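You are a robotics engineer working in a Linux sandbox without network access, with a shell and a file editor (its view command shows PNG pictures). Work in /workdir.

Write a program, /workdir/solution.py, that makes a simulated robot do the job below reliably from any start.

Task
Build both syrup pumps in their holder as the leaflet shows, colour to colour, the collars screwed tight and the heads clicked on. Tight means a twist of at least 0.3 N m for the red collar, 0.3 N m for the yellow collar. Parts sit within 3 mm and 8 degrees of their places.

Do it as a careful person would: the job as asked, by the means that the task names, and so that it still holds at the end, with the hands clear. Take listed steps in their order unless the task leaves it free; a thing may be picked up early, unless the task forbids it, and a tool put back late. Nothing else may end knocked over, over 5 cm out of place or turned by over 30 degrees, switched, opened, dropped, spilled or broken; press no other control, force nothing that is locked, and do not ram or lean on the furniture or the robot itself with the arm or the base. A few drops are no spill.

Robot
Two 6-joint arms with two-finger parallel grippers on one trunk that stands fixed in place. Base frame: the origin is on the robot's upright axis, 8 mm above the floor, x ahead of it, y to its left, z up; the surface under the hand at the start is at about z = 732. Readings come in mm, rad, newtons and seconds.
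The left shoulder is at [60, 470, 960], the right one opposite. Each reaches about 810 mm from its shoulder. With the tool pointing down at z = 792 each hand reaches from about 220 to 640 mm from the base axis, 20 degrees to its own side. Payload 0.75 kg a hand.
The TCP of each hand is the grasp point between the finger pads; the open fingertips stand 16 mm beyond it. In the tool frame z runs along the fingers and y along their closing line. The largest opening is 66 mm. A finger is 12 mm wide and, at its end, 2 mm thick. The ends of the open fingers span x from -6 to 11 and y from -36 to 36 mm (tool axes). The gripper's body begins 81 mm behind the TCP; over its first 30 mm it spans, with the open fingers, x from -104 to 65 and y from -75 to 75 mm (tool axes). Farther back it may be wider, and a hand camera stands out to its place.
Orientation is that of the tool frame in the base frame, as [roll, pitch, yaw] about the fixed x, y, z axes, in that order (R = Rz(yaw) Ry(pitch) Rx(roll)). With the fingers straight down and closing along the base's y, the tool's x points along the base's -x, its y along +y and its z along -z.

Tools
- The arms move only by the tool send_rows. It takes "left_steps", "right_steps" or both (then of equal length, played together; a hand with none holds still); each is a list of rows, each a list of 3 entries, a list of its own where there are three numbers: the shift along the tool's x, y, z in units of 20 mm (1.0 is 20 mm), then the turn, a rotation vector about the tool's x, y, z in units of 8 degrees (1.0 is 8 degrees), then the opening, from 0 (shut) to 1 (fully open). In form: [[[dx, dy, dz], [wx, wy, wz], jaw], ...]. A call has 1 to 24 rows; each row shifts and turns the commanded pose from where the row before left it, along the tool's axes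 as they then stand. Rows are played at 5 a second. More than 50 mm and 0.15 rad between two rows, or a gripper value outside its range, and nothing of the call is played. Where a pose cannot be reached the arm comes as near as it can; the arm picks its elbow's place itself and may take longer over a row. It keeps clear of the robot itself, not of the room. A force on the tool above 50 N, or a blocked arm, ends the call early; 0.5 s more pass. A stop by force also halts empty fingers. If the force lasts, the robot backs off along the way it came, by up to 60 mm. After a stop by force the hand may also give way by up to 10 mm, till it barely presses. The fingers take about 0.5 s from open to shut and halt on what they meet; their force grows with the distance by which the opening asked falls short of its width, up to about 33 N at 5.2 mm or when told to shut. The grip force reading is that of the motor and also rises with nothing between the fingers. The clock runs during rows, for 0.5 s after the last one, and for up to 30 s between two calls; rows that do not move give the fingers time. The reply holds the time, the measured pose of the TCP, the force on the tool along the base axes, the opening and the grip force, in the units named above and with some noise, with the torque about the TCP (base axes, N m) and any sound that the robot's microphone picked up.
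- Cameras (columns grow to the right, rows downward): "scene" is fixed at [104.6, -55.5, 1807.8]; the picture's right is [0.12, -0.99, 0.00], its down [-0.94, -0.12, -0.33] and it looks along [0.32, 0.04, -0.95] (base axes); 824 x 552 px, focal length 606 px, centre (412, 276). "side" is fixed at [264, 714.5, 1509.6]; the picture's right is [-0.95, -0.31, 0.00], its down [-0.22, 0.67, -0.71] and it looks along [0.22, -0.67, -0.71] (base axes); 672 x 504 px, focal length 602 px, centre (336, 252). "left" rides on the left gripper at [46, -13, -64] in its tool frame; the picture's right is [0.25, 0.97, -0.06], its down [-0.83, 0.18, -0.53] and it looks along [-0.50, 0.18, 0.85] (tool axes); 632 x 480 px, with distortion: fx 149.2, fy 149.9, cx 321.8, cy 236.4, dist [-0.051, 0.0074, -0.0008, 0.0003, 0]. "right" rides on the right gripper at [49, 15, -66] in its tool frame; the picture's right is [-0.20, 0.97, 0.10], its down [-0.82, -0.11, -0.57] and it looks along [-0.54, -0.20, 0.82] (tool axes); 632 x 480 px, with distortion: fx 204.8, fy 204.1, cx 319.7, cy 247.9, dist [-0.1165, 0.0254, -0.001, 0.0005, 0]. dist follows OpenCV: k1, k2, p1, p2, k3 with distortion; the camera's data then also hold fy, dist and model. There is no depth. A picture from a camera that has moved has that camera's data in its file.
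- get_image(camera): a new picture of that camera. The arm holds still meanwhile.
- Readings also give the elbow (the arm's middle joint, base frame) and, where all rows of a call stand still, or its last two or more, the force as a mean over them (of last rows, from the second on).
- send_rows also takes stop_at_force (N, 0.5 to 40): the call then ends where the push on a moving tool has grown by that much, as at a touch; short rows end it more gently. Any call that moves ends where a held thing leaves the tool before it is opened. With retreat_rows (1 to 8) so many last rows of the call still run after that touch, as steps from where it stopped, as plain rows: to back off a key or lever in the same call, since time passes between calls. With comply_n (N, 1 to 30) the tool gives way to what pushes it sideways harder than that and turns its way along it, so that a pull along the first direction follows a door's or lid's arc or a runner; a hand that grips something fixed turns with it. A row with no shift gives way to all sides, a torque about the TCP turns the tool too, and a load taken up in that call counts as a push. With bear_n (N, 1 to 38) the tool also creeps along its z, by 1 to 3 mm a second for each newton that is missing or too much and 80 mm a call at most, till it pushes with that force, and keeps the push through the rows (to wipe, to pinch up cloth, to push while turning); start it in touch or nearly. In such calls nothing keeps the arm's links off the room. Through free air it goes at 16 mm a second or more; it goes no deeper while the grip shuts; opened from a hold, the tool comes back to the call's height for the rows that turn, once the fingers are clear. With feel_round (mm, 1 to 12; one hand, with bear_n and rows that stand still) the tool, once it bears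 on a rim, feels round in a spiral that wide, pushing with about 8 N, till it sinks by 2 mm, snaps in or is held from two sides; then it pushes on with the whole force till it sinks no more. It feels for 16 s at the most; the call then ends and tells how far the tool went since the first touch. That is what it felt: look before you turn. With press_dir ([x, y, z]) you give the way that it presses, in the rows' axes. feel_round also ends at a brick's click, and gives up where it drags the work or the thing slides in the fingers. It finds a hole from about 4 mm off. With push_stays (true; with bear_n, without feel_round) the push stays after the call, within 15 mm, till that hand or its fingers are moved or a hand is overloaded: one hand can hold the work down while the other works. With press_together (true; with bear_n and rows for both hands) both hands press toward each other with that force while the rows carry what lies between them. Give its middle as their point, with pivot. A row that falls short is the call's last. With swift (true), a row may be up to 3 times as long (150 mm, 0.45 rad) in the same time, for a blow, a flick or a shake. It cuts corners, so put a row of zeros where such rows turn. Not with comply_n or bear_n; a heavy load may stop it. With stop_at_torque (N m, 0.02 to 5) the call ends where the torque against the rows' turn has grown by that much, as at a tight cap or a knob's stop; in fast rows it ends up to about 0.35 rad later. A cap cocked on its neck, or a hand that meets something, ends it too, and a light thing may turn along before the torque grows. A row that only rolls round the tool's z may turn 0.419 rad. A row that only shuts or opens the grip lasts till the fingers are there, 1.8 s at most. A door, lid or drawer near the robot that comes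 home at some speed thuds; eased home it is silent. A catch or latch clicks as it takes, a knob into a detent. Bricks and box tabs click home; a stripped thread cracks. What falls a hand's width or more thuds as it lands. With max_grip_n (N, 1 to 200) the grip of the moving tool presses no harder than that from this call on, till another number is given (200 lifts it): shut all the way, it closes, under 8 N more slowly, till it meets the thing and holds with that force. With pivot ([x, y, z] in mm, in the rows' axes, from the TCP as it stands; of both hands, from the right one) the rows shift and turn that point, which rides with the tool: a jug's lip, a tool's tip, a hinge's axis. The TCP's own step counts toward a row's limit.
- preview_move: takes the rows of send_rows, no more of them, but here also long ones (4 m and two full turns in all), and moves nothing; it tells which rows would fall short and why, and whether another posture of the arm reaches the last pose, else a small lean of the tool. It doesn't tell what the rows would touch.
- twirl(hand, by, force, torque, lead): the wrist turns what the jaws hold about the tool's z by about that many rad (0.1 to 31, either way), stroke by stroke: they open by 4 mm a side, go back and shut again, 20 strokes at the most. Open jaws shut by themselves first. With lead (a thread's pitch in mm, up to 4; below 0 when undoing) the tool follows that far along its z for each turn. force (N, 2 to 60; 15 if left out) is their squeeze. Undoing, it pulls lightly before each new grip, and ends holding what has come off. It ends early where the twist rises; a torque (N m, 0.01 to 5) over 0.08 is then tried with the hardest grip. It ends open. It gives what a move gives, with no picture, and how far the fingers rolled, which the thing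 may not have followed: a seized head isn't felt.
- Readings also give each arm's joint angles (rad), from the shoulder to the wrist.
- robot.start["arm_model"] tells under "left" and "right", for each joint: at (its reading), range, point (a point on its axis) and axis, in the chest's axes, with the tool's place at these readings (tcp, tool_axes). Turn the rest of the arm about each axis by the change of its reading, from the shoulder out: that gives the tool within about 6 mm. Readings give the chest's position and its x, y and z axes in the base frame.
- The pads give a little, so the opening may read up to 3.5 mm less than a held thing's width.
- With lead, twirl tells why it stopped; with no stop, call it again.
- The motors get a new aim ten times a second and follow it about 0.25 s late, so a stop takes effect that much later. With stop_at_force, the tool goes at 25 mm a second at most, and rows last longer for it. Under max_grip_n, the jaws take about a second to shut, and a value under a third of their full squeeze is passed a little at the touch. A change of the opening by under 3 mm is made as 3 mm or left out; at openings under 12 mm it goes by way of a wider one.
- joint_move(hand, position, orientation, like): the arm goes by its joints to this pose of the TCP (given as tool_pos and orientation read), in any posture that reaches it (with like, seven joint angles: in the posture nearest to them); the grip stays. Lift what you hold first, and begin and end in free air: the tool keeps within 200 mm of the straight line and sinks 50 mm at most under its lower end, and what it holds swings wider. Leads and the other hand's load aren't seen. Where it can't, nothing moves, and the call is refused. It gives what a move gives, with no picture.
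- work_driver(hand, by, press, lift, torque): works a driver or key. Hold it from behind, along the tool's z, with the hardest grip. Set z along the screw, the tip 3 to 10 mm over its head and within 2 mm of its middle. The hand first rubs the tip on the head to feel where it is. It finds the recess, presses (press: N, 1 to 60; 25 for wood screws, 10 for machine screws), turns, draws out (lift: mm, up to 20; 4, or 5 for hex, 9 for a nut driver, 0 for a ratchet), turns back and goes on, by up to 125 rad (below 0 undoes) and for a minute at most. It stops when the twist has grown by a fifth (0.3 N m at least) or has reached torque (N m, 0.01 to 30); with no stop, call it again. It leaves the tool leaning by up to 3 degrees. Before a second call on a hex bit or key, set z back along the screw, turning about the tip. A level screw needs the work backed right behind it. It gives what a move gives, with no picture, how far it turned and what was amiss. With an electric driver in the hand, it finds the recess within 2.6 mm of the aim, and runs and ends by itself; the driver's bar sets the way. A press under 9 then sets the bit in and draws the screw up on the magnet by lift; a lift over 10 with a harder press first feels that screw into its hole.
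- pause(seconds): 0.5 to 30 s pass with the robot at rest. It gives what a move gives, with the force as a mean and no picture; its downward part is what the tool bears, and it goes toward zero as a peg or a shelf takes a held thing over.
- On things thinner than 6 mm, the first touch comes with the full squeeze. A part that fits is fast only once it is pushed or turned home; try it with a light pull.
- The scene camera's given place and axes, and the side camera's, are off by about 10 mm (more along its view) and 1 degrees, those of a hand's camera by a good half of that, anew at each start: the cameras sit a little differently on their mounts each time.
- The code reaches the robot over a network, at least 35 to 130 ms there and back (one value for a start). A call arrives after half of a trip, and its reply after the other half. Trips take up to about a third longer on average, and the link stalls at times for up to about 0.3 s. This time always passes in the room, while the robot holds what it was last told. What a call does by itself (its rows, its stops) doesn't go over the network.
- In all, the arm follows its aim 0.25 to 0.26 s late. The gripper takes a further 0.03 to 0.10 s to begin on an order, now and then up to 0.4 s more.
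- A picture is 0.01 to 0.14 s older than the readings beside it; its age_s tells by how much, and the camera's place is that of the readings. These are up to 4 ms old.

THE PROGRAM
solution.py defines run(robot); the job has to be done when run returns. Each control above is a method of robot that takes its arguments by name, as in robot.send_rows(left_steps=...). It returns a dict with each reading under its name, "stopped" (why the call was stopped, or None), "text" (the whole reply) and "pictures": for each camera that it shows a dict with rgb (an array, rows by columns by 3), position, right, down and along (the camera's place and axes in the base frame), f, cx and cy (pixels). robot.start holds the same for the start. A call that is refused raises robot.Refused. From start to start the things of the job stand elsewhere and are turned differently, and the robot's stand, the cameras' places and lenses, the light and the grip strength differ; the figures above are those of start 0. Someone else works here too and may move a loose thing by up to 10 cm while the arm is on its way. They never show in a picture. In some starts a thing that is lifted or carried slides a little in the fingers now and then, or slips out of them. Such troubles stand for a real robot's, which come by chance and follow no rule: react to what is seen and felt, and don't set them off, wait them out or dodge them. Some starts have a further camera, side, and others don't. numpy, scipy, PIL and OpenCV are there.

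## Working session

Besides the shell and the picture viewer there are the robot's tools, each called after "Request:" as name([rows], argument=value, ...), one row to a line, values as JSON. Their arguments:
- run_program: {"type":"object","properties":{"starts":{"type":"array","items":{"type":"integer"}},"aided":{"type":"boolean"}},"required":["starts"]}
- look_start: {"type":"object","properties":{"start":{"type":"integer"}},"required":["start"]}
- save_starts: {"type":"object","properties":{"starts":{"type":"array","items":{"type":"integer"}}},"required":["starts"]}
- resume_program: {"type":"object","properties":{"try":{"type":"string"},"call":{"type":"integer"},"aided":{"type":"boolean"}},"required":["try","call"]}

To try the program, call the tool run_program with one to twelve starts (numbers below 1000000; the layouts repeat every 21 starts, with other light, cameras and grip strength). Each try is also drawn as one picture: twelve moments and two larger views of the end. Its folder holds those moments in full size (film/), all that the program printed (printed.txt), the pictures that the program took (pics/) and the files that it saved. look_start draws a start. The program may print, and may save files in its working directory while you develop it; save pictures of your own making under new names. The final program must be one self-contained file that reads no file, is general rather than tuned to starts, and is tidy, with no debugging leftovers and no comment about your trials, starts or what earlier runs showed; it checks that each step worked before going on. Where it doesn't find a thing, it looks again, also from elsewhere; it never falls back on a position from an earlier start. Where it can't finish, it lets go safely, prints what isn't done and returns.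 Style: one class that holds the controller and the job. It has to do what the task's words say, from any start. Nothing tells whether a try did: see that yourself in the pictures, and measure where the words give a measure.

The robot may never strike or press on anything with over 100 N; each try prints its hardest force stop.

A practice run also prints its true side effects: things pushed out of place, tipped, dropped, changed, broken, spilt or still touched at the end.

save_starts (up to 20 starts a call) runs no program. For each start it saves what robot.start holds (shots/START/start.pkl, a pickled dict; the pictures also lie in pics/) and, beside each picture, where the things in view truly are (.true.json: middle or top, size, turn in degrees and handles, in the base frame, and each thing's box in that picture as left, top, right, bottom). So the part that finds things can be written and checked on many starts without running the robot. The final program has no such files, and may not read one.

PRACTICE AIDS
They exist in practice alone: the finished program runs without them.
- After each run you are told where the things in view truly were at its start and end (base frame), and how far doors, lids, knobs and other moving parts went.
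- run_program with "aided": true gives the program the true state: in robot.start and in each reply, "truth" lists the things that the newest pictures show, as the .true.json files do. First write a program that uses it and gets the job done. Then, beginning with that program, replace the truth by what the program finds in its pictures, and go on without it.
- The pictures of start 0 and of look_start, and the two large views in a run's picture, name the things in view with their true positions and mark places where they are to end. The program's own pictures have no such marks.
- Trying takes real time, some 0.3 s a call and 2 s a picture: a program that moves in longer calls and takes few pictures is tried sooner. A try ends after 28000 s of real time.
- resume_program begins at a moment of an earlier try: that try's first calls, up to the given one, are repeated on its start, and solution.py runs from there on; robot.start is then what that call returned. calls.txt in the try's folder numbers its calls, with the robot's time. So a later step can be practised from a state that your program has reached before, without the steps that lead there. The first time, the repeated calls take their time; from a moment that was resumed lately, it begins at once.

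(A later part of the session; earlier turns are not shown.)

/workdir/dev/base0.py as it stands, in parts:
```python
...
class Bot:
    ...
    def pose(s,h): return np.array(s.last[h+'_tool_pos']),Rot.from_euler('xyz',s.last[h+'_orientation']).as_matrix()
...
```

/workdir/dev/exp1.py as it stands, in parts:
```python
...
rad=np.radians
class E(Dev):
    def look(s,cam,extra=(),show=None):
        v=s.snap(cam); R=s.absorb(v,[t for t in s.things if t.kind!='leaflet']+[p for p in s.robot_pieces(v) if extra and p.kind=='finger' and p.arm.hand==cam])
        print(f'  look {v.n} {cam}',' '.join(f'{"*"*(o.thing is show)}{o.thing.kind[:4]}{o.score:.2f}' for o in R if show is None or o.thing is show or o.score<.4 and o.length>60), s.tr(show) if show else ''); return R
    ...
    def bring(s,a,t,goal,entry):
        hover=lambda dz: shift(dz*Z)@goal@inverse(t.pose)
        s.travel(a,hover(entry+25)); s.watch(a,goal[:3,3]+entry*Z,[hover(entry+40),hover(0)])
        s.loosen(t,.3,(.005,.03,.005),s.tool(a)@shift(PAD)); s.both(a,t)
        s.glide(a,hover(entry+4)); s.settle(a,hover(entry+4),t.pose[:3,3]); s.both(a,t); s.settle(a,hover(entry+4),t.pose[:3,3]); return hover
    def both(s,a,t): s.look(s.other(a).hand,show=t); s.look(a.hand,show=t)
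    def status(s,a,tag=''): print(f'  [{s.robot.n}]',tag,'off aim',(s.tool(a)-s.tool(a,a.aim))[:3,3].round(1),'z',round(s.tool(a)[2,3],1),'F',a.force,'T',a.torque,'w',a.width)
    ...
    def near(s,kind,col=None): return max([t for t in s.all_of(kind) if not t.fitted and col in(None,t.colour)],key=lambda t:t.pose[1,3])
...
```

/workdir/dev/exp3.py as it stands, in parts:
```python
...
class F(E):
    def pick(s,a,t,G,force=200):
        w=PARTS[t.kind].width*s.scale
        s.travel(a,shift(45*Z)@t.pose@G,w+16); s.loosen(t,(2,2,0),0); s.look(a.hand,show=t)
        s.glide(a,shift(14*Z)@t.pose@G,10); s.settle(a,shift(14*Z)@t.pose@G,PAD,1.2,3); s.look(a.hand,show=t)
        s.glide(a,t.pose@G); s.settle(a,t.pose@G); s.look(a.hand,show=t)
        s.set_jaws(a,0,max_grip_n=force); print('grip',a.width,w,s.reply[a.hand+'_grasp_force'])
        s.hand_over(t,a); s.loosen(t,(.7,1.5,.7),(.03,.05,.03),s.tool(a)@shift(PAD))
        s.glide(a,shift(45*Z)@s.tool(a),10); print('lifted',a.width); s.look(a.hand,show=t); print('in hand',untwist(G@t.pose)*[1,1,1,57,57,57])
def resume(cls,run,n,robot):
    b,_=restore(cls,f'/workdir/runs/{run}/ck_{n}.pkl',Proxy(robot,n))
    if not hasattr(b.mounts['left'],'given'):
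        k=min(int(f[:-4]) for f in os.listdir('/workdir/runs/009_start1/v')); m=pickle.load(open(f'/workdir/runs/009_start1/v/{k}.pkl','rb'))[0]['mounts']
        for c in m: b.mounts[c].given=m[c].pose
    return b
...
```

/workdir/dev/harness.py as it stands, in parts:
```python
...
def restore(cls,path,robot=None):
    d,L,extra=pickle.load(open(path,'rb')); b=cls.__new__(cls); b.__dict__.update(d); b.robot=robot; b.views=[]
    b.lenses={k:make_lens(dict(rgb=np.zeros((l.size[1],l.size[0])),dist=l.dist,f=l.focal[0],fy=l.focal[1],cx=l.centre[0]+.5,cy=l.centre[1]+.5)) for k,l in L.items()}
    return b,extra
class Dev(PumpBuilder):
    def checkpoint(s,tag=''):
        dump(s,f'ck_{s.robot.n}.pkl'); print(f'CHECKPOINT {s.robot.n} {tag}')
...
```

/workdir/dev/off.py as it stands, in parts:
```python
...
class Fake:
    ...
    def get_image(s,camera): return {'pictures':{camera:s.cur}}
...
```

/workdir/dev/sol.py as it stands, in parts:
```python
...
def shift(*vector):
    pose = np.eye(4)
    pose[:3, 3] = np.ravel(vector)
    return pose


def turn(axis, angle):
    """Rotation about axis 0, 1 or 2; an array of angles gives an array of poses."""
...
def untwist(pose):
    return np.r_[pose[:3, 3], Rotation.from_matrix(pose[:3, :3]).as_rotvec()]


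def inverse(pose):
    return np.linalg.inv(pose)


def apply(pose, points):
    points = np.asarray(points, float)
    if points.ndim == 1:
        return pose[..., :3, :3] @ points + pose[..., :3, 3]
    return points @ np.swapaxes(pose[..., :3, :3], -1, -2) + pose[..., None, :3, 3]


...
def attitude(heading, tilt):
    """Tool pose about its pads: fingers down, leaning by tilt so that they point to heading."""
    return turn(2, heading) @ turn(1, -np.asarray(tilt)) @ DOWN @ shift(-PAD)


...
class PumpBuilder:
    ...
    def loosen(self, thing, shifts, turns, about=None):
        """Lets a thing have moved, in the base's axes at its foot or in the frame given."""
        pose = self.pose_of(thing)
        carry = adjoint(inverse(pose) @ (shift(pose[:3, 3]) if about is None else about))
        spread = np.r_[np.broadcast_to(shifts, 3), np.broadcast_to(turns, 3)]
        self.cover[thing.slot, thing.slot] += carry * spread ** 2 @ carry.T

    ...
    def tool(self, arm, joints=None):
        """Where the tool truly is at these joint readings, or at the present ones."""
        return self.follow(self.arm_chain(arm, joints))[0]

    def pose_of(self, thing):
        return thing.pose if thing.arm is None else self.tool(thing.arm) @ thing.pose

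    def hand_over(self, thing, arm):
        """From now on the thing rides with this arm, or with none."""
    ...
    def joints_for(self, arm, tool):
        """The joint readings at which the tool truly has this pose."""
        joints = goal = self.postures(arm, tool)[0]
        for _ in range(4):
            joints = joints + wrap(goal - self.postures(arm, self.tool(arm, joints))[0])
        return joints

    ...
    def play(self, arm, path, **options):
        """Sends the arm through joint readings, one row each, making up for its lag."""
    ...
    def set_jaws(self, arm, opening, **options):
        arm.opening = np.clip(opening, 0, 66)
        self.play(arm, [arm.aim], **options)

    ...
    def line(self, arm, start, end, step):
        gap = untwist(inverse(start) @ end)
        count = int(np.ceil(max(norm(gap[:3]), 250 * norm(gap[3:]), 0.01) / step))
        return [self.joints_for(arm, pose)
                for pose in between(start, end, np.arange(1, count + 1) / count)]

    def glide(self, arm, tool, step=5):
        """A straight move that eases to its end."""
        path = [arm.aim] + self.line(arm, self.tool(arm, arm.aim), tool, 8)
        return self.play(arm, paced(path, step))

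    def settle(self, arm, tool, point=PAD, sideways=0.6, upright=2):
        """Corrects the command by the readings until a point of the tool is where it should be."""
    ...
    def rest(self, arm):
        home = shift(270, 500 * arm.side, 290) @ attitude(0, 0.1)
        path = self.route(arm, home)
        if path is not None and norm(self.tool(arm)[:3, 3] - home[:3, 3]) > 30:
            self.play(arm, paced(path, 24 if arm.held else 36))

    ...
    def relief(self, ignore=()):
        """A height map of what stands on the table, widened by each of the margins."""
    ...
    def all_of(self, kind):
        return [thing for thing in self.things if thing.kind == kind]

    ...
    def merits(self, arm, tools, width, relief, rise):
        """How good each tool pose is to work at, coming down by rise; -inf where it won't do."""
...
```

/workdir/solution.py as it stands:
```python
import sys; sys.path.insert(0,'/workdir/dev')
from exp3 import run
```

Request:
resume_program(try="009_start1", call=139, aided=true)

```text
start 1: the program ran to its end; ended at 301 s after 93 calls; force stops 0; side effects: the hand isn't clear of sp plunger red; picture: runs/013_start1/film.png
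truly, at the start (base frame, mm): strawberry bottle middle [451.0, 210.0, 795.0], turned 5.0 degrees; pump barrel middle [500.0, 324.0, 797.0], turned 1.0 degrees; valve ball middle [570.0, 154.0, 772.0], turned -116.0 degrees; pump spring middle [533.0, 413.0, 761.0], turned -178.0 degrees; pump plunger middle [415.0, 128.0, 773.0], turned 13.0 degrees; mango bottle middle [377.0, -530.0, 795.0], turned 2.0 degrees; pump barrel middle [612.0, -251.0, 797.0], turned -127.0 degrees; valve ball middle [490.0, -215.0, 772.0], turned -90.0 degrees; pump spring middle [632.0, 40.0, 761.0], turned 122.0 degrees; pump plunger middle [348.0, -346.0, 773.0], turned 149.0 degrees; red collar middle [658.0, 145.0, 760.0], turned 152.0 degrees; red pump head middle [315.0, -102.0, 757.0], turned 60.0 degrees; yellow collar middle [735.0, -407.0, 760.0], turned -1.0 degrees; yellow pump head middle [405.0, -69.0, 757.0], turned -154.0 degrees; drying rack middle [490.0, -306.0, 763.0], turned -90.0 degrees; drying rack middle [611.0, 235.0, 763.0], turned -116.0 degrees
truly, at the end (base frame, mm): strawberry bottle middle [522.0, 20.0, 800.0], turned -7.0 degrees; pump barrel middle [523.0, 19.0, 810.0], turned 13.0 degrees; valve ball middle [523.0, 19.0, 802.0], turned -113.0 degrees; pump spring middle [523.0, 19.0, 827.0], turned 99.0 degrees; pump plunger middle [523.0, 19.0, 871.0], turned -30.0 degrees; mango bottle middle [377.0, -530.0, 795.0], turned 2.0 degrees; pump barrel middle [612.0, -251.0, 797.0], turned -127.0 degrees; valve ball middle [490.0, -215.0, 772.0], turned -90.0 degrees; pump spring middle [632.0, 40.0, 761.0], turned 122.0 degrees; pump plunger middle [348.0, -346.0, 773.0], turned 149.0 degrees; red collar middle [658.0, 145.0, 760.0], turned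 152.0 degrees; red pump head middle [315.0, -102.0, 757.0], turned 60.0 degrees; yellow collar middle [735.0, -407.0, 760.0], turned -1.0 degrees; yellow pump head middle [405.0, -69.0, 757.0], turned -154.0 degrees; drying rack middle [609.0, 233.0, 763.0], turned -116.0 degrees; drying rack middle [490.0, -306.0, 763.0], turned -90.0 degrees
```

```bash
cd /workdir && cat runs/013*/log.txt
```

```text
plan ball -1.7683763035298599 left 25.0
  look 142 left *ball0.92 ball est [570.3 154.2 772.2] base z 20.7 axis [-0.  0.] true-est [-0.3 -0.2 -0.2] size [13.0, 13.0, 13.0] z [20.9 32.9] yaw -116.0
  settle True 0 [ 0.05 -0.08  0.46 -0.17 -0.45 -1.46]
  look 144 left *ball0.70 ball est [570.4 154.3 772.1] base z 20.7 axis [-0.  0.] true-est [-0.4 -0.3 -0.1] size [13.0, 13.0, 13.0] z [21. 33.] yaw -116.0
  settle True 0 [ 0.05 -0.08  0.46 -0.17 -0.45 -1.46]
  look 146 left *ball0.34 ball est [570.4 154.3 772. ] base z 20.7 axis [-0.  0.] true-est [-0.4 -0.3 -0. ] size [13.0, 13.0, 13.0] z [21. 33.] yaw -116.0
grip 11.6 12.793120899748606 11.2
lifted 11.5
  look 149 left *ball0.29 ball est [570.9 153.9 817.9] base z 66.6 axis [0.1 0. ] true-est [ 0.1 -0.9  0.1] size [13.0, 13.0, 13.0] z [66.1 80.1] yaw -117.0
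in hand [-0.29  0.87  2.35 -0.01  0.09 -0.06]
watch (np.int64(2), np.int64(2), np.int64(8))
  look 152 right hold0.35 ball est [523.4  17.9 898.2] base z 146.8 axis [-0.1  0.1] true-est [-0.4  0.1 -0.2] size [13.0, 13.0, 13.0] z [147. 160.] yaw -120.0
  look 153 left rack0.31 bott0.00 *ball0.32 ball est [523.4  17.8 898.5] base z 147.1 axis [0.1 0.1] true-est [-0.4  0.2 -0.5] size [13.0, 13.0, 13.0] z [147.1 160.1] yaw -120.0
  settle False 5 [ -2.01   5.56 -20.15   0.44  14.66  -1.88]
  look 160 right  ball est [521.1  17.2 874.2] base z 122.9 axis [ 0.3 -0.3] true-est [-0.1 -0.2 -0.2] size [13.0, 13.0, 13.0] z [123.1 136.1] yaw -121.0
  look 161 left rack0.25 *ball0.32 ball est [521.   17.1 874.6] base z 123.3 axis [ 0.3 -0.3] true-est [-0.  -0.1 -0.6] size [13.0, 13.0, 13.0] z [123.1 136.1] yaw -121.0
  settle False 5 [ -3.82   3.34 -22.98   1.16  19.79  -3.7 ]
  [167]  off aim [ 0.7 -2.   3. ] z 138.9 F [ 2.6 -1.9  2.5] T [0.11 0.13 0.01] w 11.5
  look 168 right barr0.16 hold0.39 ball est [523.1  15.7 874.9] base z 123.6 axis [-0.1 -0.1] true-est [-0.1  0.3  0.1] size [13.0, 13.0, 13.0] z [123.1 137.1] yaw -121.0
  look 169 left rack0.25 *ball0.33 ball est [523.   15.4 875.2] base z 124.0 axis [-0.  0.] true-est [-0.   0.6 -0.2] size [13.0, 13.0, 13.0] z [123.1 137.1] yaw -121.0
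  look 172 right hold0.39 ball est [522.4  19.9 803.6] base z 52.3 axis [-0.2 -0.4] true-est [-0.4  0.1 -1.6] size [13.0, 13.0, 13.0] z [46.1 67.1] yaw -112.0
  look 173 left rack0.35 bott0.00 barr0.26 ball est [522.4  19.9 803.6] base z 52.3 axis [-0.2 -0.4] true-est [-0.4  0.1 -1.6] size [13.0, 13.0, 13.0] z [46.1 67.1] yaw -112.0
CHECKPOINT 173 ball
plan spring -2.07389261686604 left 25.0
  look 176 left *spri0.55 spring est [533.3 415.  760.6] base z 0.0 axis [-0.  -0.1] true-est [-0.3 -2.   0.4] size [18.0, 17.0, 32.0] z [ 0.2 32.2] yaw -178.0
  settle True 2 [ 1.47 -3.03  3.01  4.82  0.1  -4.42]
  look 180 left *spri0.62 spring est [533.6 415.4 760.5] base z 0.1 axis [-0.1 -0.1] true-est [-0.6 -2.4  0.5] size [18.0, 17.0, 32.0] z [ 0.2 32.2] yaw -178.0
  settle True 0 [ 1.47 -3.03  3.01  4.82  0.1  -4.42]
  look 182 left *spri0.63 spring est [533.6 415.6 760.5] base z 0.1 axis [-0.1 -0.1] true-est [-0.6 -2.6  0.5] size [18.0, 17.0, 32.0] z [ 0.3 32.3] yaw -178.0
grip 17.2 18.12425285627029 8.6
lifted 17.2
  look 185 left *spri0.63 spring est [533.5 416.7 805.8] base z 45.4 axis [-2.8 -2.1] true-est [-0.5 -1.7  0.2] size [18.0, 17.0, 32.0] z [45.3 77.3] yaw -177.0
in hand [-0.09  0.21  0.12 -1.58  2.48  0.5 ]
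watch (np.int64(2), np.int64(2), np.int64(9))
  look 188 right *spri0.43 spring est [523.3  20.7 902.9] base z 142.4 axis [ 0.6 -0.6] true-est [-1.3  0.3  1.1] size [18.0, 17.0, 32.0] z [143.3 176.3] yaw 101.0
  look 189 left rack0.35 bott0.23 *spri0.52 spring est [523.6  20.1 903.5] base z 143.1 axis [ 0.  -0.6] true-est [-1.6  0.9  0.5] size [18.0, 17.0, 32.0] z [143.3 176.3] yaw 101.0
  settle True 3 [  0.84   7.78 -17.52   1.1    9.75  -0.49]
  look 194 right *spri0.54 spring est [522.7  19.7 883.2] base z 122.8 axis [0.1 0. ] true-est [-1.7  1.3  0.8] size [18.0, 17.0, 32.0] z [123.3 156.3] yaw 101.0
  look 195 left rack0.28 bott0.21 *spri0.53 spring est [522.8  19.7 883.2] base z 122.8 axis [0.1 0.2] true-est [-1.8  1.3  0.8] size [18.0, 17.0, 32.0] z [123.3 156.3] yaw 101.0
  settle True 0 [  0.33   9.15 -20.08   3.2   11.27  -8.09]
  [196]  off aim [ 1.3 -1.1  0. ] z 142.0 F [ 2.4 -0.9  2.9] T [0.1  0.17 0.  ] w 17.2
  look 197 right barr0.17 *spri0.66 spring est [523.6  18.4 867.7] base z 107.3 axis [-0.1  0. ] true-est [-1.6  0.6  1.3] size [18.0, 17.0, 32.0] z [107.3 140.3] yaw 101.0
  look 198 left rack0.30 *spri0.61 spring est [523.7  18.2 867.9] base z 107.5 axis [-0.1  0.2] true-est [-1.7  0.8  1.1] size [18.0, 17.0, 32.0] z [107.3 140.3] yaw 101.0
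  look 201 right  spring est [522.3  19.7 824.5] base z 64.1 axis [-0.2 -0.3] true-est [-1.3  0.3  2.5] size [18.0, 17.0, 32.0] z [66.4 98.4] yaw 99.0
  look 202 left rack0.35 bott0.23 *spri0.92 spring est [522.3  19.8 824.2] base z 63.8 axis [-0.2 -0.2] true-est [-1.3  0.2  2.8] size [18.0, 17.0, 32.0] z [66.4 98.4] yaw 99.0
CHECKPOINT 202 spring
plan plunger -2.0283535604605953 left 29.999999999999996
  look 205 left *plun0.78 plunger est [415.4 128.  772.2] base z 0.0 axis [0. 0.] true-est [-0.4 -0.   0.8] size [18.0, 18.0, 56.0] z [ 0.5 56.5] yaw 13.0
  settle True 1 [-0.14  0.08 -1.01  3.11  1.81 -5.33]
  look 208 left *plun0.80 plunger est [415.5 128.2 772.1] base z 0.0 axis [0. 0.] true-est [-0.5 -0.2  0.9] size [18.0, 18.0, 56.0] z [ 0.7 56.7] yaw 13.0
  settle True 0 [-0.14  0.08 -1.01  3.11  1.81 -5.33]
  look 210 left *plun0.83 plunger est [415.6 128.2 772. ] base z 0.0 axis [0. 0.] true-est [-0.6 -0.2  1. ] size [18.0, 18.0, 56.0] z [ 0.7 56.7] yaw 13.0
grip 9.7 10.661308480688326 18.6
lifted 9.7
  look 213 left *plun0.71 plunger est [417.1 127.9 817.1] base z 45.1 axis [-1.7 -0.1] true-est [-1.1  0.1  0.9] size [18.0, 18.0, 56.0] z [ 45.7 101.7] yaw 13.0
in hand [ 0.33  0.38  1.12  0.08 -1.43  0.33]
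watch (np.int64(2), np.int64(2), np.int64(8))
  look 216 right *plun0.88 plunger est [521.4  20.2 914.1] base z 142.1 axis [ 1.7 -1.2] true-est [-0.4 -0.2  0.9] size [18.0, 18.0, 56.0] z [142.7 198.7] yaw -30.0
  look 217 left bott0.39 *plun0.78 plunger est [521.5  19.9 914.2] base z 142.2 axis [ 1.4 -0.7] true-est [-0.5  0.1  0.8] size [18.0, 18.0, 56.0] z [142.7 198.7] yaw -30.0
  settle False 5 [ 0.28  0.37 -4.15  0.54  4.03 -0.9 ]
  look 224 right *plun0.82 plunger est [521.8  19.6 893.3] base z 121.3 axis [ 0.1 -0.1] true-est [-0.8  0.4  0.7] size [18.0, 18.0, 56.0] z [121.7 177.7] yaw -30.0
  look 225 left bott0.23 barr0.31 *plun0.58 plunger est [522.1  19.9 893.5] base z 121.5 axis [0.  0.1] true-est [-0.1  0.1  0.5] size [18.0, 18.0, 56.0] z [121.7 177.7] yaw -30.0
  settle True 0 [ 0.71 -1.2  -1.32 -1.05  1.8   0.43]
  [226]  off aim [ 1.6 -0.3  4.7] z 147.0 F [ 2.  -1.1  6.5] T [0.15 0.18 0.02] w 9.7
  look 227 right *plun0.97 plunger est [524.   19.3 870.1] base z 98.1 axis [-0.6  0.3] true-est [-1.  -0.3  0.9] size [18.0, 18.0, 56.0] z [ 98.7 154.7] yaw -30.0
  look 228 left bott0.00 barr0.00 *plun0.56 plunger est [524.   19.1 870.4] base z 98.4 axis [-0.6  0.3] true-est [-1.  -0.1  0.6] size [18.0, 18.0, 56.0] z [ 98.8 154.8] yaw -30.0
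  look 231 right *plun0.96 plunger est [523.7  19.5 870. ] base z 98.1 axis [ 0.2 -0. ] true-est [-0.7 -0.5  1. ] size [18.0, 18.0, 56.0] z [ 98.8 154.8] yaw -30.0
  look 232 left bott0.21 barr0.00 *plun0.69 plunger est [523.7  19.5 869.9] base z 98.0 axis [0.1 0.3] true-est [-0.7 -0.5  1.1] size [18.0, 18.0, 56.0] z [ 98.8 154.8] yaw -30.0
CHECKPOINT 232 plunger
```

```bash
cd /workdir && export OPENBLAS_NUM_THREADS=1 && python dev/show.py 013 ball 0 146 168 182 197 227 232 > /dev/null; cp tmp/a.png tmp/b.png; python dev/show.py 013 spring 52 180r 182 185r 194r 194 202r 173r 176r
```

```text
180 left rack0.79 spri0.62
182 left rack0.80 spri0.63
185 left rack0.83 spri0.62
194 right rack0.75 barr0.48 plun0.92 spri0.54 spri0.54 coll0.83 bott0.64 hold0.69
194 right rack0.75 barr0.48 plun0.92 spri0.54 spri0.54 coll0.83 bott0.64 hold0.69
202 left rack0.75 rack0.35 bott0.23 barr0.62 barr0.00 spri0.92 spri0.77 coll0.77 bott0.66 ball0.95 head0.95 hold0.79
173 left rack0.76 rack0.36 bott0.00 barr0.68 barr0.26 spri0.83 coll0.78 bott0.74 ball0.91 hold0.82
176 left rack0.77 spri0.52
```

View /workdir/tmp/b.png

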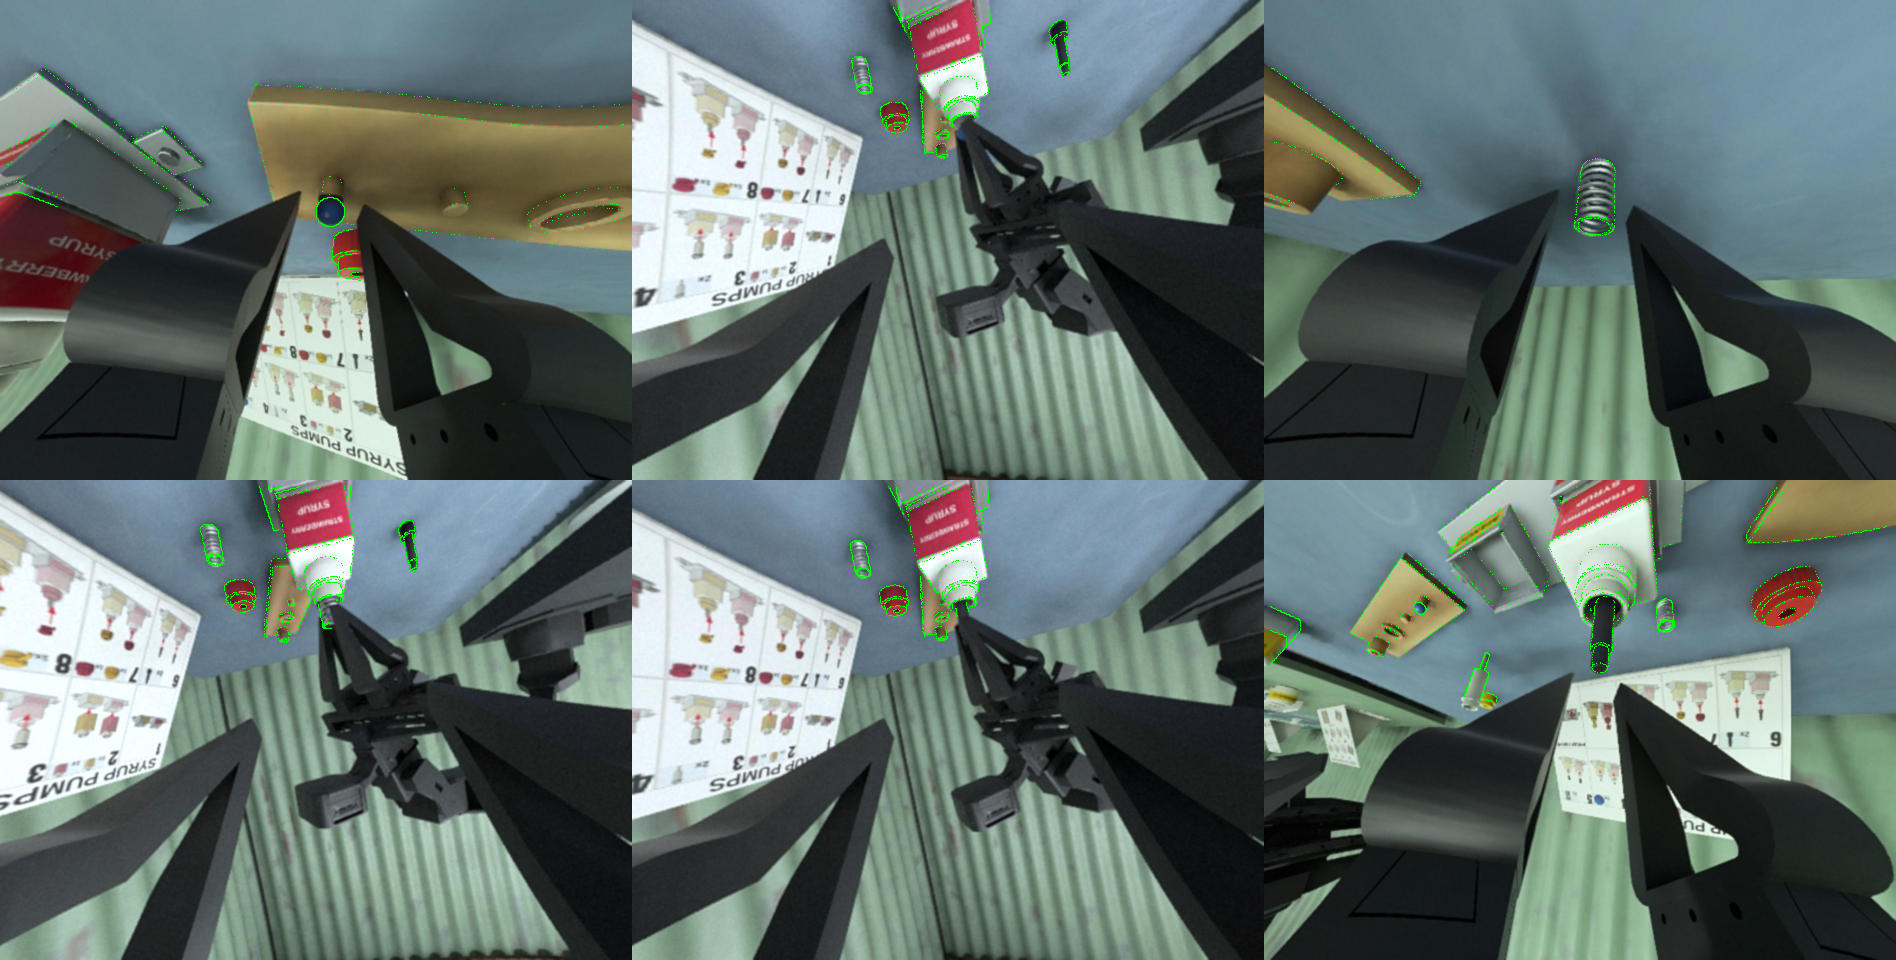

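View /workdir/tmp/a.png

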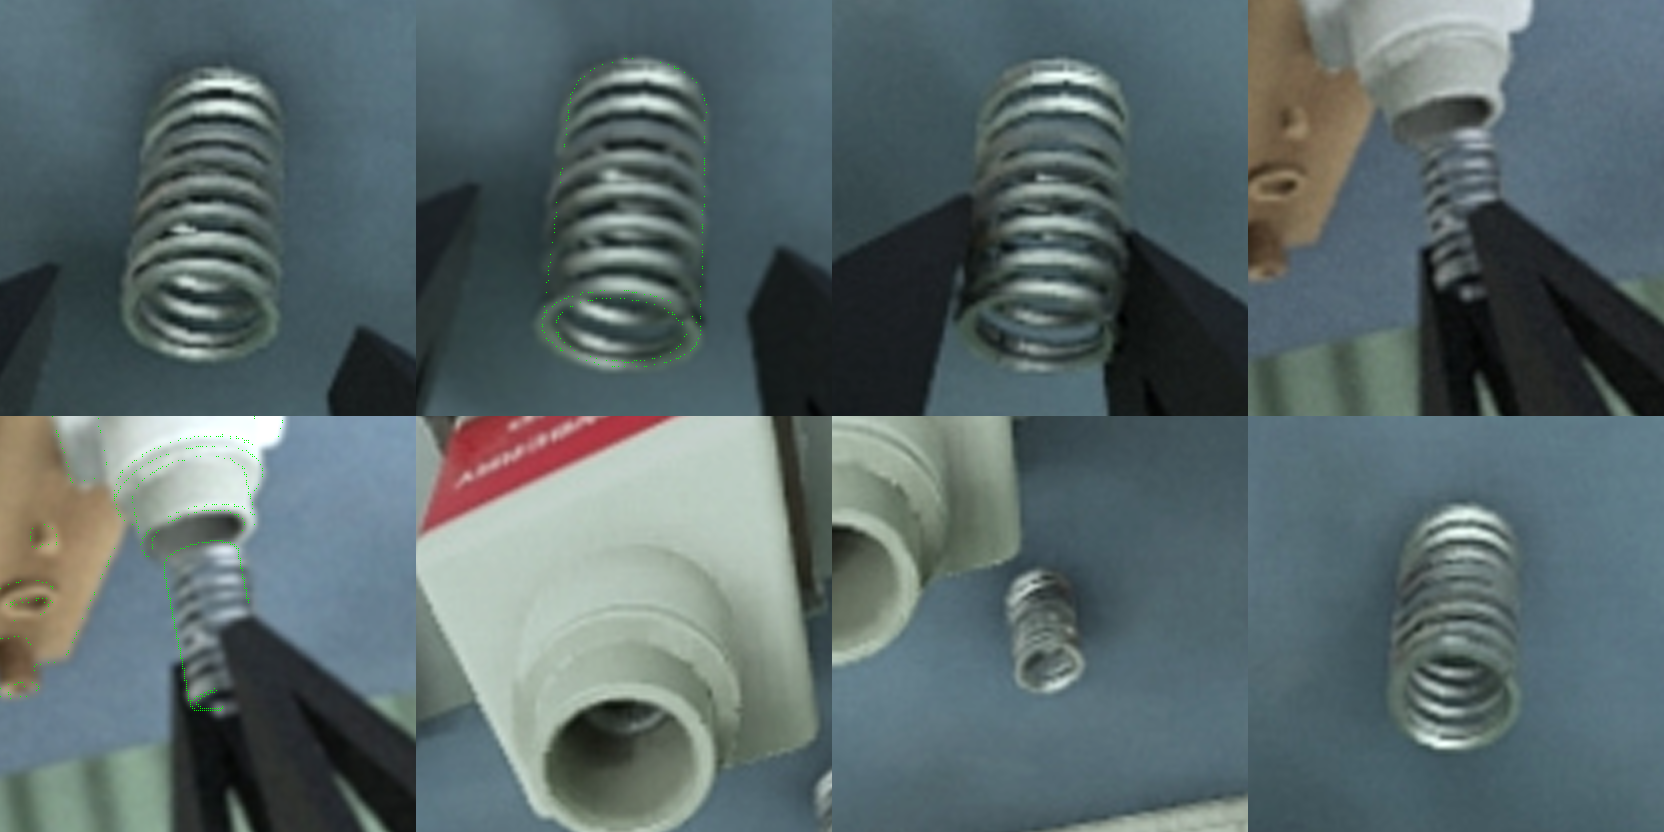

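```bash
cd /workdir && export OPENBLAS_NUM_THREADS=1 && cat > tmp/t2.py <<'EOF'
import sys; sys.path.insert(0,'/workdir/dev')
from exp3 import *
b,_=restore(F,'/workdir/runs/013_start1/ck_232.pkl'); s=b.scale; h=b.all_of('holder')[0]
for col,y in POCKETS.items():
  for a in b.arms.values():
    p=apply(h.pose,np.array([0,y,96])*s); rel=b.relief([t for t in b.things if t.fitted and norm(t.pose[:2,3]-p[:2])<20 and t.kind!='bottle'])
    M=b.merits(a,shift(p)@attitude(HEADINGS[None],TILTS[:,None]),41*s+10,rel,10)
    print(col,a.hand,p,norm(p[:2]-SHOULDERS[a.hand][:2]))
    for t,m in zip(TILTS,M):
        if np.isfinite(m).any(): print(f'{np.degrees(t):3.0f}',''.join('.' if x<-50 else str(min(9,int(-x))) for x in np.roll(m,18)))
EOF
python tmp/t2.py
```

```text
red left [521.46  20.05 102.38] 644.5191603874688
-20 ............................333...33
 20 ...........322223...................
 25 ..........222222223.................
 30 .........2222222222.................
 35 ........322222222223................
 40 ........322222222223................
 45 ........33233..33233................
 50 ........33334...3333................
 55 ........33344...4333................
 60 ........34445..54443................
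 65 ........44445..65444................
 70 ........44556..65544................
 75 ........45556..66555................
 80 ........55566...6555................
red right [521.46  20.05 102.38] 673.1256948374305
 25 ......................33............
 30 ....................322222..........
 35 ...................32222222.........
 40 ..................4222222223........
 45 ..................3222333223........
 50 ..................3333..3333........
 55 ..................3334...3334.......
 60 ..................3445...4434.......
 65 ..................4445..65444.......
 70 ..................4456..6554........
 75 ..................5556..6555........
 80 ..................5566..7655........
yellow left [509.17 -85.89 102.38] 714.6759108263794
 40 ...........3.32.....................
 45 ..........33.222....................
 50 ..........4..4222...................
 55 ..........5....22...................
 60 ..........9....32...................
 65 ...............33...................
 70 ..............643...................
 75 ................4...................
 80 ................4...................
yellow right [509.17 -85.89 102.38] 591.0108642004835
-20 111...1111111...................2111
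-15 111...1110112...................2111
-10 111...1111112...................2111
 -5 111...111112.....................211
  5 ................1111111111111.......
 10 ...............110000000000011......
 15 ..............21000000000000012.....
 20 ..............21000000000000011.....
 25 ..............21000000000000011.....
 30 ..............21110000000001111.....
 35 ..............21111111111111112.....
 40 ..............21111111.21111112.....
 45 ..............3111112...2111112.....
 50 ..............3222222...3222222.....
 55 ..............4222223...3222222.....
 60 ...............3222335.5332222......
 65 ...............3333345..433332......
 70 ...............333344...443333......
 75 ................44445...544333......
 80 ................44445....5444.......
```

```bash
cd /workdir && cat > dev/exp4.py <<'EOF'
from exp3 import *
def run(robot):
    sys.stdout=open('log.txt','w',buffering=1)
    b=resume(F,'013_start1',232,robot); s=b.scale; a=b.arms['left']
    for r in b.all_of('rack'): b.loosen(r,(3,3,0),(0,0,.02))
    bot=[t for t in b.all_of('bottle') if t.fitted][0]; t=b.near('collar','red')
    b.rest(b.arms['right']); b.look('right')
    Gs=shift(11*s*Z)@attitude(HEADINGS,rad(30)); j=b.merits(a,t.pose@Gs,41*s+16,b.relief([t]),50).argmax(); G=Gs[j]
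    g=shift(apply(bot.pose,94*s*Z))@turn(2,0-HEADINGS[j]); print('neck top',g[2,3])
    b.pick(a,t,G,200); hover=b.bring(a,t,g,46*s)
    for z in (32,25,15,8,3,0,-3,-6,-9,-12):
        b.glide(a,hover(z)); b.status(a,f'{z} base {b.pose_of(t)[2,3]-g[2,3]:.1f}')
        if z==32: b.settle(a,hover(z),PAD,.6,4); b.both(a,t); b.settle(a,hover(z),PAD,.6,4)
    b.both(a,t); b.checkpoint('collar on')
    c=shift(g[:3,3])
    for k in range(3):
        T0=b.tool(a,a.aim)
        for ang in (15,30,45,60,75,90):
            b.play(a,[b.joints_for(a,c@turn(2,-rad(x))@inverse(c)@T0) for x in (ang-10,ang-5,ang)]); b.status(a,f'{ang} base {b.pose_of(t)[2,3]-g[2,3]:.1f} lag {np.degrees(untwist(b.tool(a)@inverse(b.tool(a,a.aim)))[3:])}')
        b.loosen(t,.5,.02); b.both(a,t); b.hand_over(t,None); b.set_jaws(a,a.width+12); b.status(a,'open')
        b.play(a,[b.joints_for(a,c@turn(2,-rad(x))@inverse(c)@T0) for x in range(84,-1,-6)]); b.status(a,'back'); b.loosen(t,.5,.02); b.both(a,t)
        b.set_jaws(a,0); b.hand_over(t,a); b.status(a,'shut')
    b.checkpoint('3 strokes')
EOF
sed -i 's/exp3/exp4/' solution.py
```

```text
(no output)
```

Request:
resume_program(try="013_start1", call=232, aided=true)

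```text
start 1: the program ran to its end; ended at 401 s after 92 calls; force stops 0; side effects: sp collar red is still touched; picture: runs/014_start1/film.png
truly, at the start (base frame, mm): strawberry bottle middle [451.0, 210.0, 795.0], turned 5.0 degrees; pump barrel middle [500.0, 324.0, 797.0], turned 1.0 degrees; valve ball middle [570.0, 154.0, 772.0], turned -116.0 degrees; pump spring middle [533.0, 413.0, 761.0], turned -178.0 degrees; pump plunger middle [415.0, 128.0, 773.0], turned 13.0 degrees; mango bottle middle [377.0, -530.0, 795.0], turned 2.0 degrees; pump barrel middle [612.0, -251.0, 797.0], turned -127.0 degrees; valve ball middle [490.0, -215.0, 772.0], turned -90.0 degrees; pump spring middle [632.0, 40.0, 761.0], turned 122.0 degrees; pump plunger middle [348.0, -346.0, 773.0], turned 149.0 degrees; red collar middle [658.0, 145.0, 760.0], turned 152.0 degrees; red pump head middle [315.0, -102.0, 757.0], turned 60.0 degrees; yellow collar middle [735.0, -407.0, 760.0], turned -1.0 degrees; yellow pump head middle [405.0, -69.0, 757.0], turned -154.0 degrees; drying rack middle [490.0, -306.0, 763.0], turned -90.0 degrees; drying rack middle [611.0, 235.0, 763.0], turned -116.0 degrees
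truly, at the end (base frame, mm): strawberry bottle middle [521.0, 19.0, 800.0], turned -6.0 degrees; pump barrel middle [521.0, 19.0, 811.0], turned 11.0 degrees; valve ball middle [521.0, 19.0, 802.0], turned -106.0 degrees; pump spring middle [521.0, 18.0, 828.0], turned 98.0 degrees; pump plunger middle [521.0, 17.0, 872.0], turned -25.0 degrees; mango bottle middle [377.0, -530.0, 795.0], turned 2.0 degrees; pump barrel middle [612.0, -251.0, 797.0], turned -127.0 degrees; valve ball middle [490.0, -215.0, 772.0], turned -90.0 degrees; pump spring middle [632.0, 40.0, 761.0], turned 122.0 degrees; pump plunger middle [348.0, -346.0, 773.0], turned 149.0 degrees; red collar middle [521.0, 18.0, 856.0], turned -90.0 degrees; red pump head middle [315.0, -102.0, 757.0], turned 60.0 degrees; yellow collar middle [735.0, -407.0, 760.0], turned -1.0 degrees; yellow pump head middle [405.0, -69.0, 757.0], turned -154.0 degrees; drying rack middle [609.0, 233.0, 763.0], turned -116.0 degrees; drying rack middle [490.0, -306.0, 763.0], turned -90.0 degrees
```

```bash
cd /workdir && cat runs/014*/log.txt; tail -3 runs/013*/calls.txt
```

```text
  look 234 right rack0.95 bott0.83 plun0.87 ball0.98 coll0.89 hold0.32 
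neck top 104.64819679978554
  look 236 left *coll0.70 collar est [657.8 145.3 759.1] base z -0.1 axis [-0.3 -0.2] true-est [ 0.2 -0.3  0.9] size [44.0, 44.0, 30.0] z [ 0.9 30.9] yaw 152.0
  settle True 1 [-1.81 -1.51  2.17  1.3  -0.83 -2.85]
  look 239 left *coll0.54 collar est [657.7 145.4 759.1] base z -0.1 axis [-0.3 -0.2] true-est [ 0.3 -0.4  0.9] size [44.0, 44.0, 30.0] z [ 0.9 30.9] yaw 152.0
  settle False 5 [  0.19 -21.86  28.12  -0.12  -6.48  -0.16]
  look 246 left *coll0.49 collar est [657.7 145.5 759. ] base z -0.1 axis [-0.3 -0.2] true-est [ 0.3 -0.5  1. ] size [44.0, 44.0, 30.0] z [ 0.9 30.9] yaw 152.0
grip 42.7 43.72801111561299 33.1
lifted 42.6
  look 249 left *coll0.38 collar est [654.1 144.2 807.8] base z 48.7 axis [ 0.3 -0.6] true-est [-1.1 -0.2  1.2] size [44.0, 44.0, 30.0] z [49.9 79.9] yaw 152.0
in hand [-1.4  -0.67  4.27 -0.37 -0.74 -0.12]
watch (np.int64(2), np.int64(3), np.int64(10))
  look 252 right *coll0.72 collar est [522.   21.1 946.3] base z 187.2 axis [-0.6  0.5] true-est [ 0.  -0.1  0.7] size [44.0, 44.0, 30.0] z [186.9 217.9] yaw 179.0
  look 253 left barr0.39 *coll0.29 collar est [522.   21.  946.5] base z 187.4 axis [-0.6  0.6] true-est [-0.  -0.   0.5] size [44.0, 44.0, 30.0] z [186.9 217.9] yaw 179.0
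  settle False 5 [ -1.87  10.53 -37.01  -3.7   24.47  11.09]
  look 260 right *coll0.45 collar est [521.9  19.6 916.4] base z 157.4 axis [ 0.1 -0.5] true-est [ 0.1 -0.6  0.6] size [44.0, 44.0, 30.0] z [157.9 187.9] yaw -180.0
  look 261 left *coll0.24 collar est [522.   19.4 916.6] base z 157.6 axis [ 0.  -0.4] true-est [ 0.  -0.4  0.4] size [44.0, 44.0, 30.0] z [157.9 187.9] yaw -180.0
  settle True 0 [ -1.91  10.6  -36.73  -3.69  24.21  13.01]
  [262] 32 base 35.7 off aim [ 0.1 -1.3  3.7] z 159.1 F [ 1.3 -2.   2.5] T [0.07 0.13 0.09] w 42.6
  settle False 5 [ -1.32  11.03 -45.72  -5.46  31.65  17.65]
  look 268 right barr0.00 *coll0.43 collar est [523.2  19.9 898.6] base z 139.5 axis [ 0.1 -0.5] true-est [-0.2 -0.9  0.4] size [44.0, 44.0, 30.0] z [139.9 169.9] yaw -180.0
  look 269 left barr0.24 *coll0.29 collar est [523.4  20.  898.9] base z 139.8 axis [ 0.  -0.4] true-est [-0.4 -1.   0.1] size [44.0, 44.0, 30.0] z [139.9 169.9] yaw -180.0
  settle False 5 [  0.31   5.07 -33.58  -4.89  25.4   16.39]
  [275] 25 base 26.6 off aim [0.5 0.6 1.6] z 150.0 F [ 3.6 -3.9  2. ] T [0.1  0.14 0.07] w 42.6
  [276] 15 base 21.9 off aim [ 1.4 -0.3  6.9] z 145.3 F [ 1.9 -0.8  1.7] T [0.11 0.13 0.07] w 42.6
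  [277] 8 base 14.5 off aim [ 1.6 -0.6  6.5] z 137.9 F [ 1.1 -0.1  1.9] T [0.08 0.17 0.07] w 42.6
  [278] 3 base 8.8 off aim [1.2 0.2 5.8] z 132.2 F [ 1.8 -2.4  2.5] T [0.11 0.16 0.07] w 42.6
  [279] 0 base 7.3 off aim [ 1.5 -0.3  7.3] z 130.7 F [ 0.9 -1.4  1.9] T [0.06 0.17 0.05] w 42.6
  [280] -3 base 4.3 off aim [ 1.7 -0.4  7.3] z 127.7 F [ 1.  -0.8  2.9] T [0.11 0.13 0.09] w 42.6
  [281] -6 base 1.2 off aim [ 1.9 -0.6  7.2] z 124.6 F [-0.2 -0.3  1.3] T [0.14 0.15 0.12] w 42.6
  [282] -9 base -0.2 off aim [ 2.1 -0.8  8.8] z 123.2 F [-0.1 -1.3  3.7] T [0.14 0.16 0.1 ] w 42.6
  [283] -12 base -6.0 off aim [ 0.9 -0.1  6. ] z 117.4 F [ 1.  -1.   0.7] T [0.19 0.12 0.08] w 42.7
  look 284 right *coll0.34 bott0.37 collar est [523.   19.8 857.7] base z 98.7 axis [-0.1 -0.4] true-est [-0.  -0.8  0.3] size [44.0, 44.0, 30.0] z [ 98.9 128.9] yaw 179.0
  look 285 left barr0.26 *coll0.31 collar est [523.3  19.8 857.8] base z 98.8 axis [-0.1 -0.3] true-est [-0.3 -0.8  0.2] size [44.0, 44.0, 30.0] z [ 98.9 128.9] yaw 179.0
CHECKPOINT 285 collar on
  [286] 15 base -6.3 lag [ 0.47 -0.26  0.02] off aim [ 1.3 -0.7  5.7] z 117.1 F [ 7.  -9.5 -0.6] T [0.34 0.15 0.07] w 42.6
  [287] 30 base -6.1 lag [ 0.32 -0.28 -0.16] off aim [ 2.1 -1.6  5.9] z 117.3 F [ 6.3 -6.8 -1.2] T [0.31 0.18 0.07] w 42.7
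  [288] 45 base -6.1 lag [ 0.23 -0.44 -0.73] off aim [ 2.  -2.5  5.9] z 117.3 F [ 3.9 -3.7 -3. ] T [ 0.01 -0.08  0.02] w 42.6
  [289] 60 base -6.3 lag [-0.19 -0.25 -0.8 ] off aim [ 1.9 -2.9  5.7] z 117.1 F [-8.9  7.8 -0.3] T [-0.06 -0.14  0.07] w 42.6
  [290] 75 base -6.1 lag [-0.18 -0.49 -1.02] off aim [ 0.5 -3.   5.9] z 117.3 F [-9.7  6.1 -0.2] T [-0.04 -0.15  0.09] w 42.6
  [291] 90 base -6.5 lag [-0.32 -0.37 -1.23] off aim [-1.  -2.9  5.5] z 116.9 F [-9.6  7.  -0.7] T [-0.09 -0.17  0.09] w 42.6
  look 292 right plun0.22 *coll0.72 collar est [521.2  17.1 857.7] base z 98.6 axis [ 0.6 -1.1] true-est [-0.2  0.9  1.3] size [44.0, 44.0, 30.0] z [ 98.9 129.9] yaw 88.0
  look 293 left plun0.05 *coll0.68 bott0.08 collar est [520.8  17.4 857.6] base z 98.4 axis [ 0.1 -1.1] true-est [0.2 0.6 1.4] size [44.0, 44.0, 30.0] z [ 98.8 129.8] yaw 88.0
  [294] open off aim [-0.7 -3.1  5.9] z 117.4 F [-9.5  7.1 -0.5] T [ 0.03 -0.15  0.05] w 54.6
  [295] back off aim [ 2.1 -0.9  6.3] z 117.7 F [-7.5 10.1  0.4] T [-0.17 -0.02 -0.05] w 54.6
  look 296 right *coll0.00 bott0.31 collar est [520.8  17.4 857.6] base z 98.4 axis [ 0.1 -1.1] true-est [ 1.2  2.6 -0.6] size [44.0, 44.0, 30.0] z [ 97.8 127.8] yaw 90.0
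  look 297 left barr0.28 plun0.24 *coll0.00 collar est [520.8  17.4 857.7] base z 98.4 axis [ 0.1 -1.1] true-est [ 1.2  2.6 -0.7] size [44.0, 44.0, 30.0] z [ 97.7 127.7] yaw 90.0
  [298] shut off aim [ 3.4 -0.9  7.2] z 118.5 F [-1.9  0.5  5.3] T [-0.11  0.03 -0.14] w 42.7
  [299] 15 base -6.4 lag [ 0.07 -0.38  0.21] off aim [ 2.5 -1.3  7. ] z 118.4 F [  8.7 -10.3  -1.8] T [0.13 0.11 0.09] w 42.7
  [300] 30 base -6.5 lag [-0.12 -0.37  0.1 ] off aim [ 2.2 -2.   6.9] z 118.3 F [ 9.4 -9.6 -1.6] T [0.17 0.13 0.07] w 42.7
  [301] 45 base -6.8 lag [-0.3  -0.37 -0.59] off aim [ 2.1 -3.1  6.6] z 118.0 F [ 9.  -8.  -1.7] T [0.17 0.21 0.02] w 42.7
  [302] 60 base -6.9 lag [-0.2  -0.1  -0.76] off aim [ 1.4 -4.1  6.5] z 117.9 F [-3.6  3.8  0.8] T [0.05 0.08 0.03] w 42.7
  [303] 75 base -6.9 lag [-0.26  0.01 -0.83] off aim [ 0.2 -4.3  6.5] z 117.8 F [-9.4  6.7 -0.4] T [-0.05 -0.13  0.12] w 42.7
  [304] 90 base -7.3 lag [-0.71 -0.29 -1.14] off aim [-1.7 -3.1  6.1] z 117.5 F [-10.2   6.6   0. ] T [-0.04 -0.12  0.09] w 42.7
  look 305 right plun0.27 *coll0.74 bott0.34 collar est [519.4  21.3 856. ] base z 96.8 axis [-0.1 -1.6] true-est [ 0.6 -1.3  1. ] size [44.0, 44.0, 30.0] z [ 97.7 128.7] yaw -1.0
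  look 306 left plun0.06 *coll0.62 bott0.34 collar est [519.7  20.7 856.4] base z 97.1 axis [-0.4 -0.8] true-est [ 0.3 -0.7  0.6] size [44.0, 44.0, 30.0] z [ 97.7 128.7] yaw -1.0
  [307] open off aim [-0.7 -2.7  7. ] z 118.3 F [-10.7   6.5  -0.1] T [-0.1  -0.11  0.09] w 54.7
  [308] back off aim [ 1.8 -0.6  5.9] z 117.3 F [-8.2 10.2  0. ] T [-0.13 -0.02 -0.1 ] w 54.7
  look 309 right *coll0.00 bott0.34 collar est [519.7  20.7 856.4] base z 97.1 axis [-0.4 -0.8] true-est [ 2.3  0.3 -0.4] size [44.0, 44.0, 30.0] z [ 97.7 126.7] yaw -1.0
  look 310 left barr0.21 *coll0.12 collar est [519.7  20.7 856.5] base z 97.1 axis [-0.4 -0.8] true-est [ 2.3  0.3 -0.5] size [44.0, 44.0, 30.0] z [ 97.6 126.6] yaw -1.0
  [311] shut off aim [ 2.1 -0.5  6.1] z 117.4 F [-6.4  8.5  1.5] T [-0.15 -0.19 -0.09] w 42.7
  [312] 15 base -7.7 lag [ 0.27 -0.29  0.  ] off aim [ 2.2 -1.5  6. ] z 117.3 F [ 6.5 -9.7 -1.8] T [0.29 0.17 0.1 ] w 42.7
  [313] 30 base -7.9 lag [ 0.14 -0.23 -0.09] off aim [ 2.  -1.7  5.7] z 117.1 F [ 6.4 -6.4 -2.4] T [0.07 0.03 0.01] w 42.7
  [314] 45 base -7.9 lag [ 0.2  -0.3  -0.74] off aim [ 1.8 -2.6  5.7] z 117.0 F [ 0.4 -0.9 -3.2] T [-0.08 -0.14  0.02] w 42.7
  [315] 60 base -8.3 lag [-0.24 -0.16 -0.78] off aim [ 1.8 -2.9  5.3] z 116.7 F [-9.6  7.6  0.3] T [ 0.02 -0.09  0.06] w 42.7
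  [316] 75 base -8.4 lag [-0.42 -0.27 -0.92] off aim [ 0.8 -3.1  5.2] z 116.6 F [-8.7  7.4  0.1] T [ 0.   -0.11  0.1 ] w 42.7
  [317] 90 base -8.4 lag [-0.36 -0.24 -1.14] off aim [-0.5 -2.7  5.2] z 116.6 F [-10.9   7.7  -0.5] T [-0.03 -0.11  0.1 ] w 42.7
  look 318 right plun0.15 *coll0.74 collar est [521.4  20.9 855.1] base z 95.8 axis [-0.4 -1.9] true-est [-0.4 -1.9  0.9] size [44.0, 44.0, 30.0] z [ 96.7 127.7] yaw -91.0
  look 319 left plun0.16 *coll0.57 bott0.38 collar est [521.   20.1 855.7] base z 96.4 axis [-0.2 -1.3] true-est [ 0.  -1.1  0.3] size [44.0, 44.0, 30.0] z [ 96.6 127.6] yaw -91.0
  [320] open off aim [ 0.  -2.9  6.1] z 117.5 F [-10.7   7.1   0.4] T [-0.05 -0.16  0.05] w 54.7
  [321] back off aim [ 1.6 -1.2  6.4] z 117.8 F [-7.  10.5  0.5] T [-0.13 -0.01 -0.05] w 54.7
  look 322 right *coll0.08 collar est [521.   20.1 855.7] base z 96.4 axis [-0.2 -1.3] true-est [ 1.  -0.1  0.3] size [44.0, 44.0, 30.0] z [ 96.6 126.6] yaw -90.0
  look 323 left barr0.25 plun0.13 *coll0.32 collar est [521.   20.  855.7] base z 96.3 axis [-0.3 -1.2] true-est [1.  0.  0.3] size [44.0, 44.0, 30.0] z [ 96.6 126.6] yaw -90.0
  [324] shut off aim [ 2.1 -0.9  6.9] z 118.3 F [-7.6  8.9  1.1] T [-0.06 -0.15 -0.05] w 42.8
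CHECKPOINT 324 3 strokes
230 300.9 s send_rows
231 300.9 s get_image
232 301.1 s get_image
```

```bash
cd /workdir && cat > dev/exp5.py <<'EOF'
from exp3 import *
def run(robot):
    sys.stdout=open('log.txt','w',buffering=1)
    b=resume(F,'014_start1',324,robot); s=b.scale; a=b.arms['left']
    bot=[t for t in b.all_of('bottle') if t.fitted][0]; t=a.held
    g=shift(apply(bot.pose,94*s*Z)); T0=b.tool(a,a.aim); c=shift(apply(T0,PAD)); tight=0
    def tq(): return a.torque[2]+np.cross(b.tool(a)[:3,3]-b.pose_of(t)[:3,3],a.force)[2]/1000
    def yaws():
        T=b.robot.get_image(camera='right')['truth']; return [(x['name'],x['yaw'],x['centre']) for x in T if x['name'] in('red collar','strawberry bottle')]
    for k in range(12):
        ang=0; line=[]
        while ang<90:
            st=4 if tight else 10; ang+=st
            b.play(a,[b.joints_for(a,c@turn(2,-rad(x))@inverse(c)@T0) for x in (ang-st/2,ang)]); line.append(round(tq(),2))
            if tq()>.3 or tight:
                tight+=1; b.status(a,f'{ang} tq {tq():.2f} base {b.pose_of(t)[2,3]-g[2,3]:.1f} lag {np.degrees(untwist(b.tool(a)@inverse(b.tool(a,a.aim)))[3:])}'); print(yaws())
                if tq()>.5 and tight<7: b.checkpoint('tight')
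        print(k,*line); b.status(a)
        b.hand_over(t,None); b.set_jaws(a,a.width+12); T0=shift(-.9*Z)@T0
        b.play(a,[b.joints_for(a,c@turn(2,-rad(x))@inverse(c)@T0) for x in range(84,-1,-6)]); b.loosen(t,1.5,.02); b.look('right',show=t)
        if tight>12: break
        b.set_jaws(a,0); b.hand_over(t,a)
    b.checkpoint('end')
EOF
sed -i 's/exp4/exp5/' solution.py
```

```text
(no output)
```

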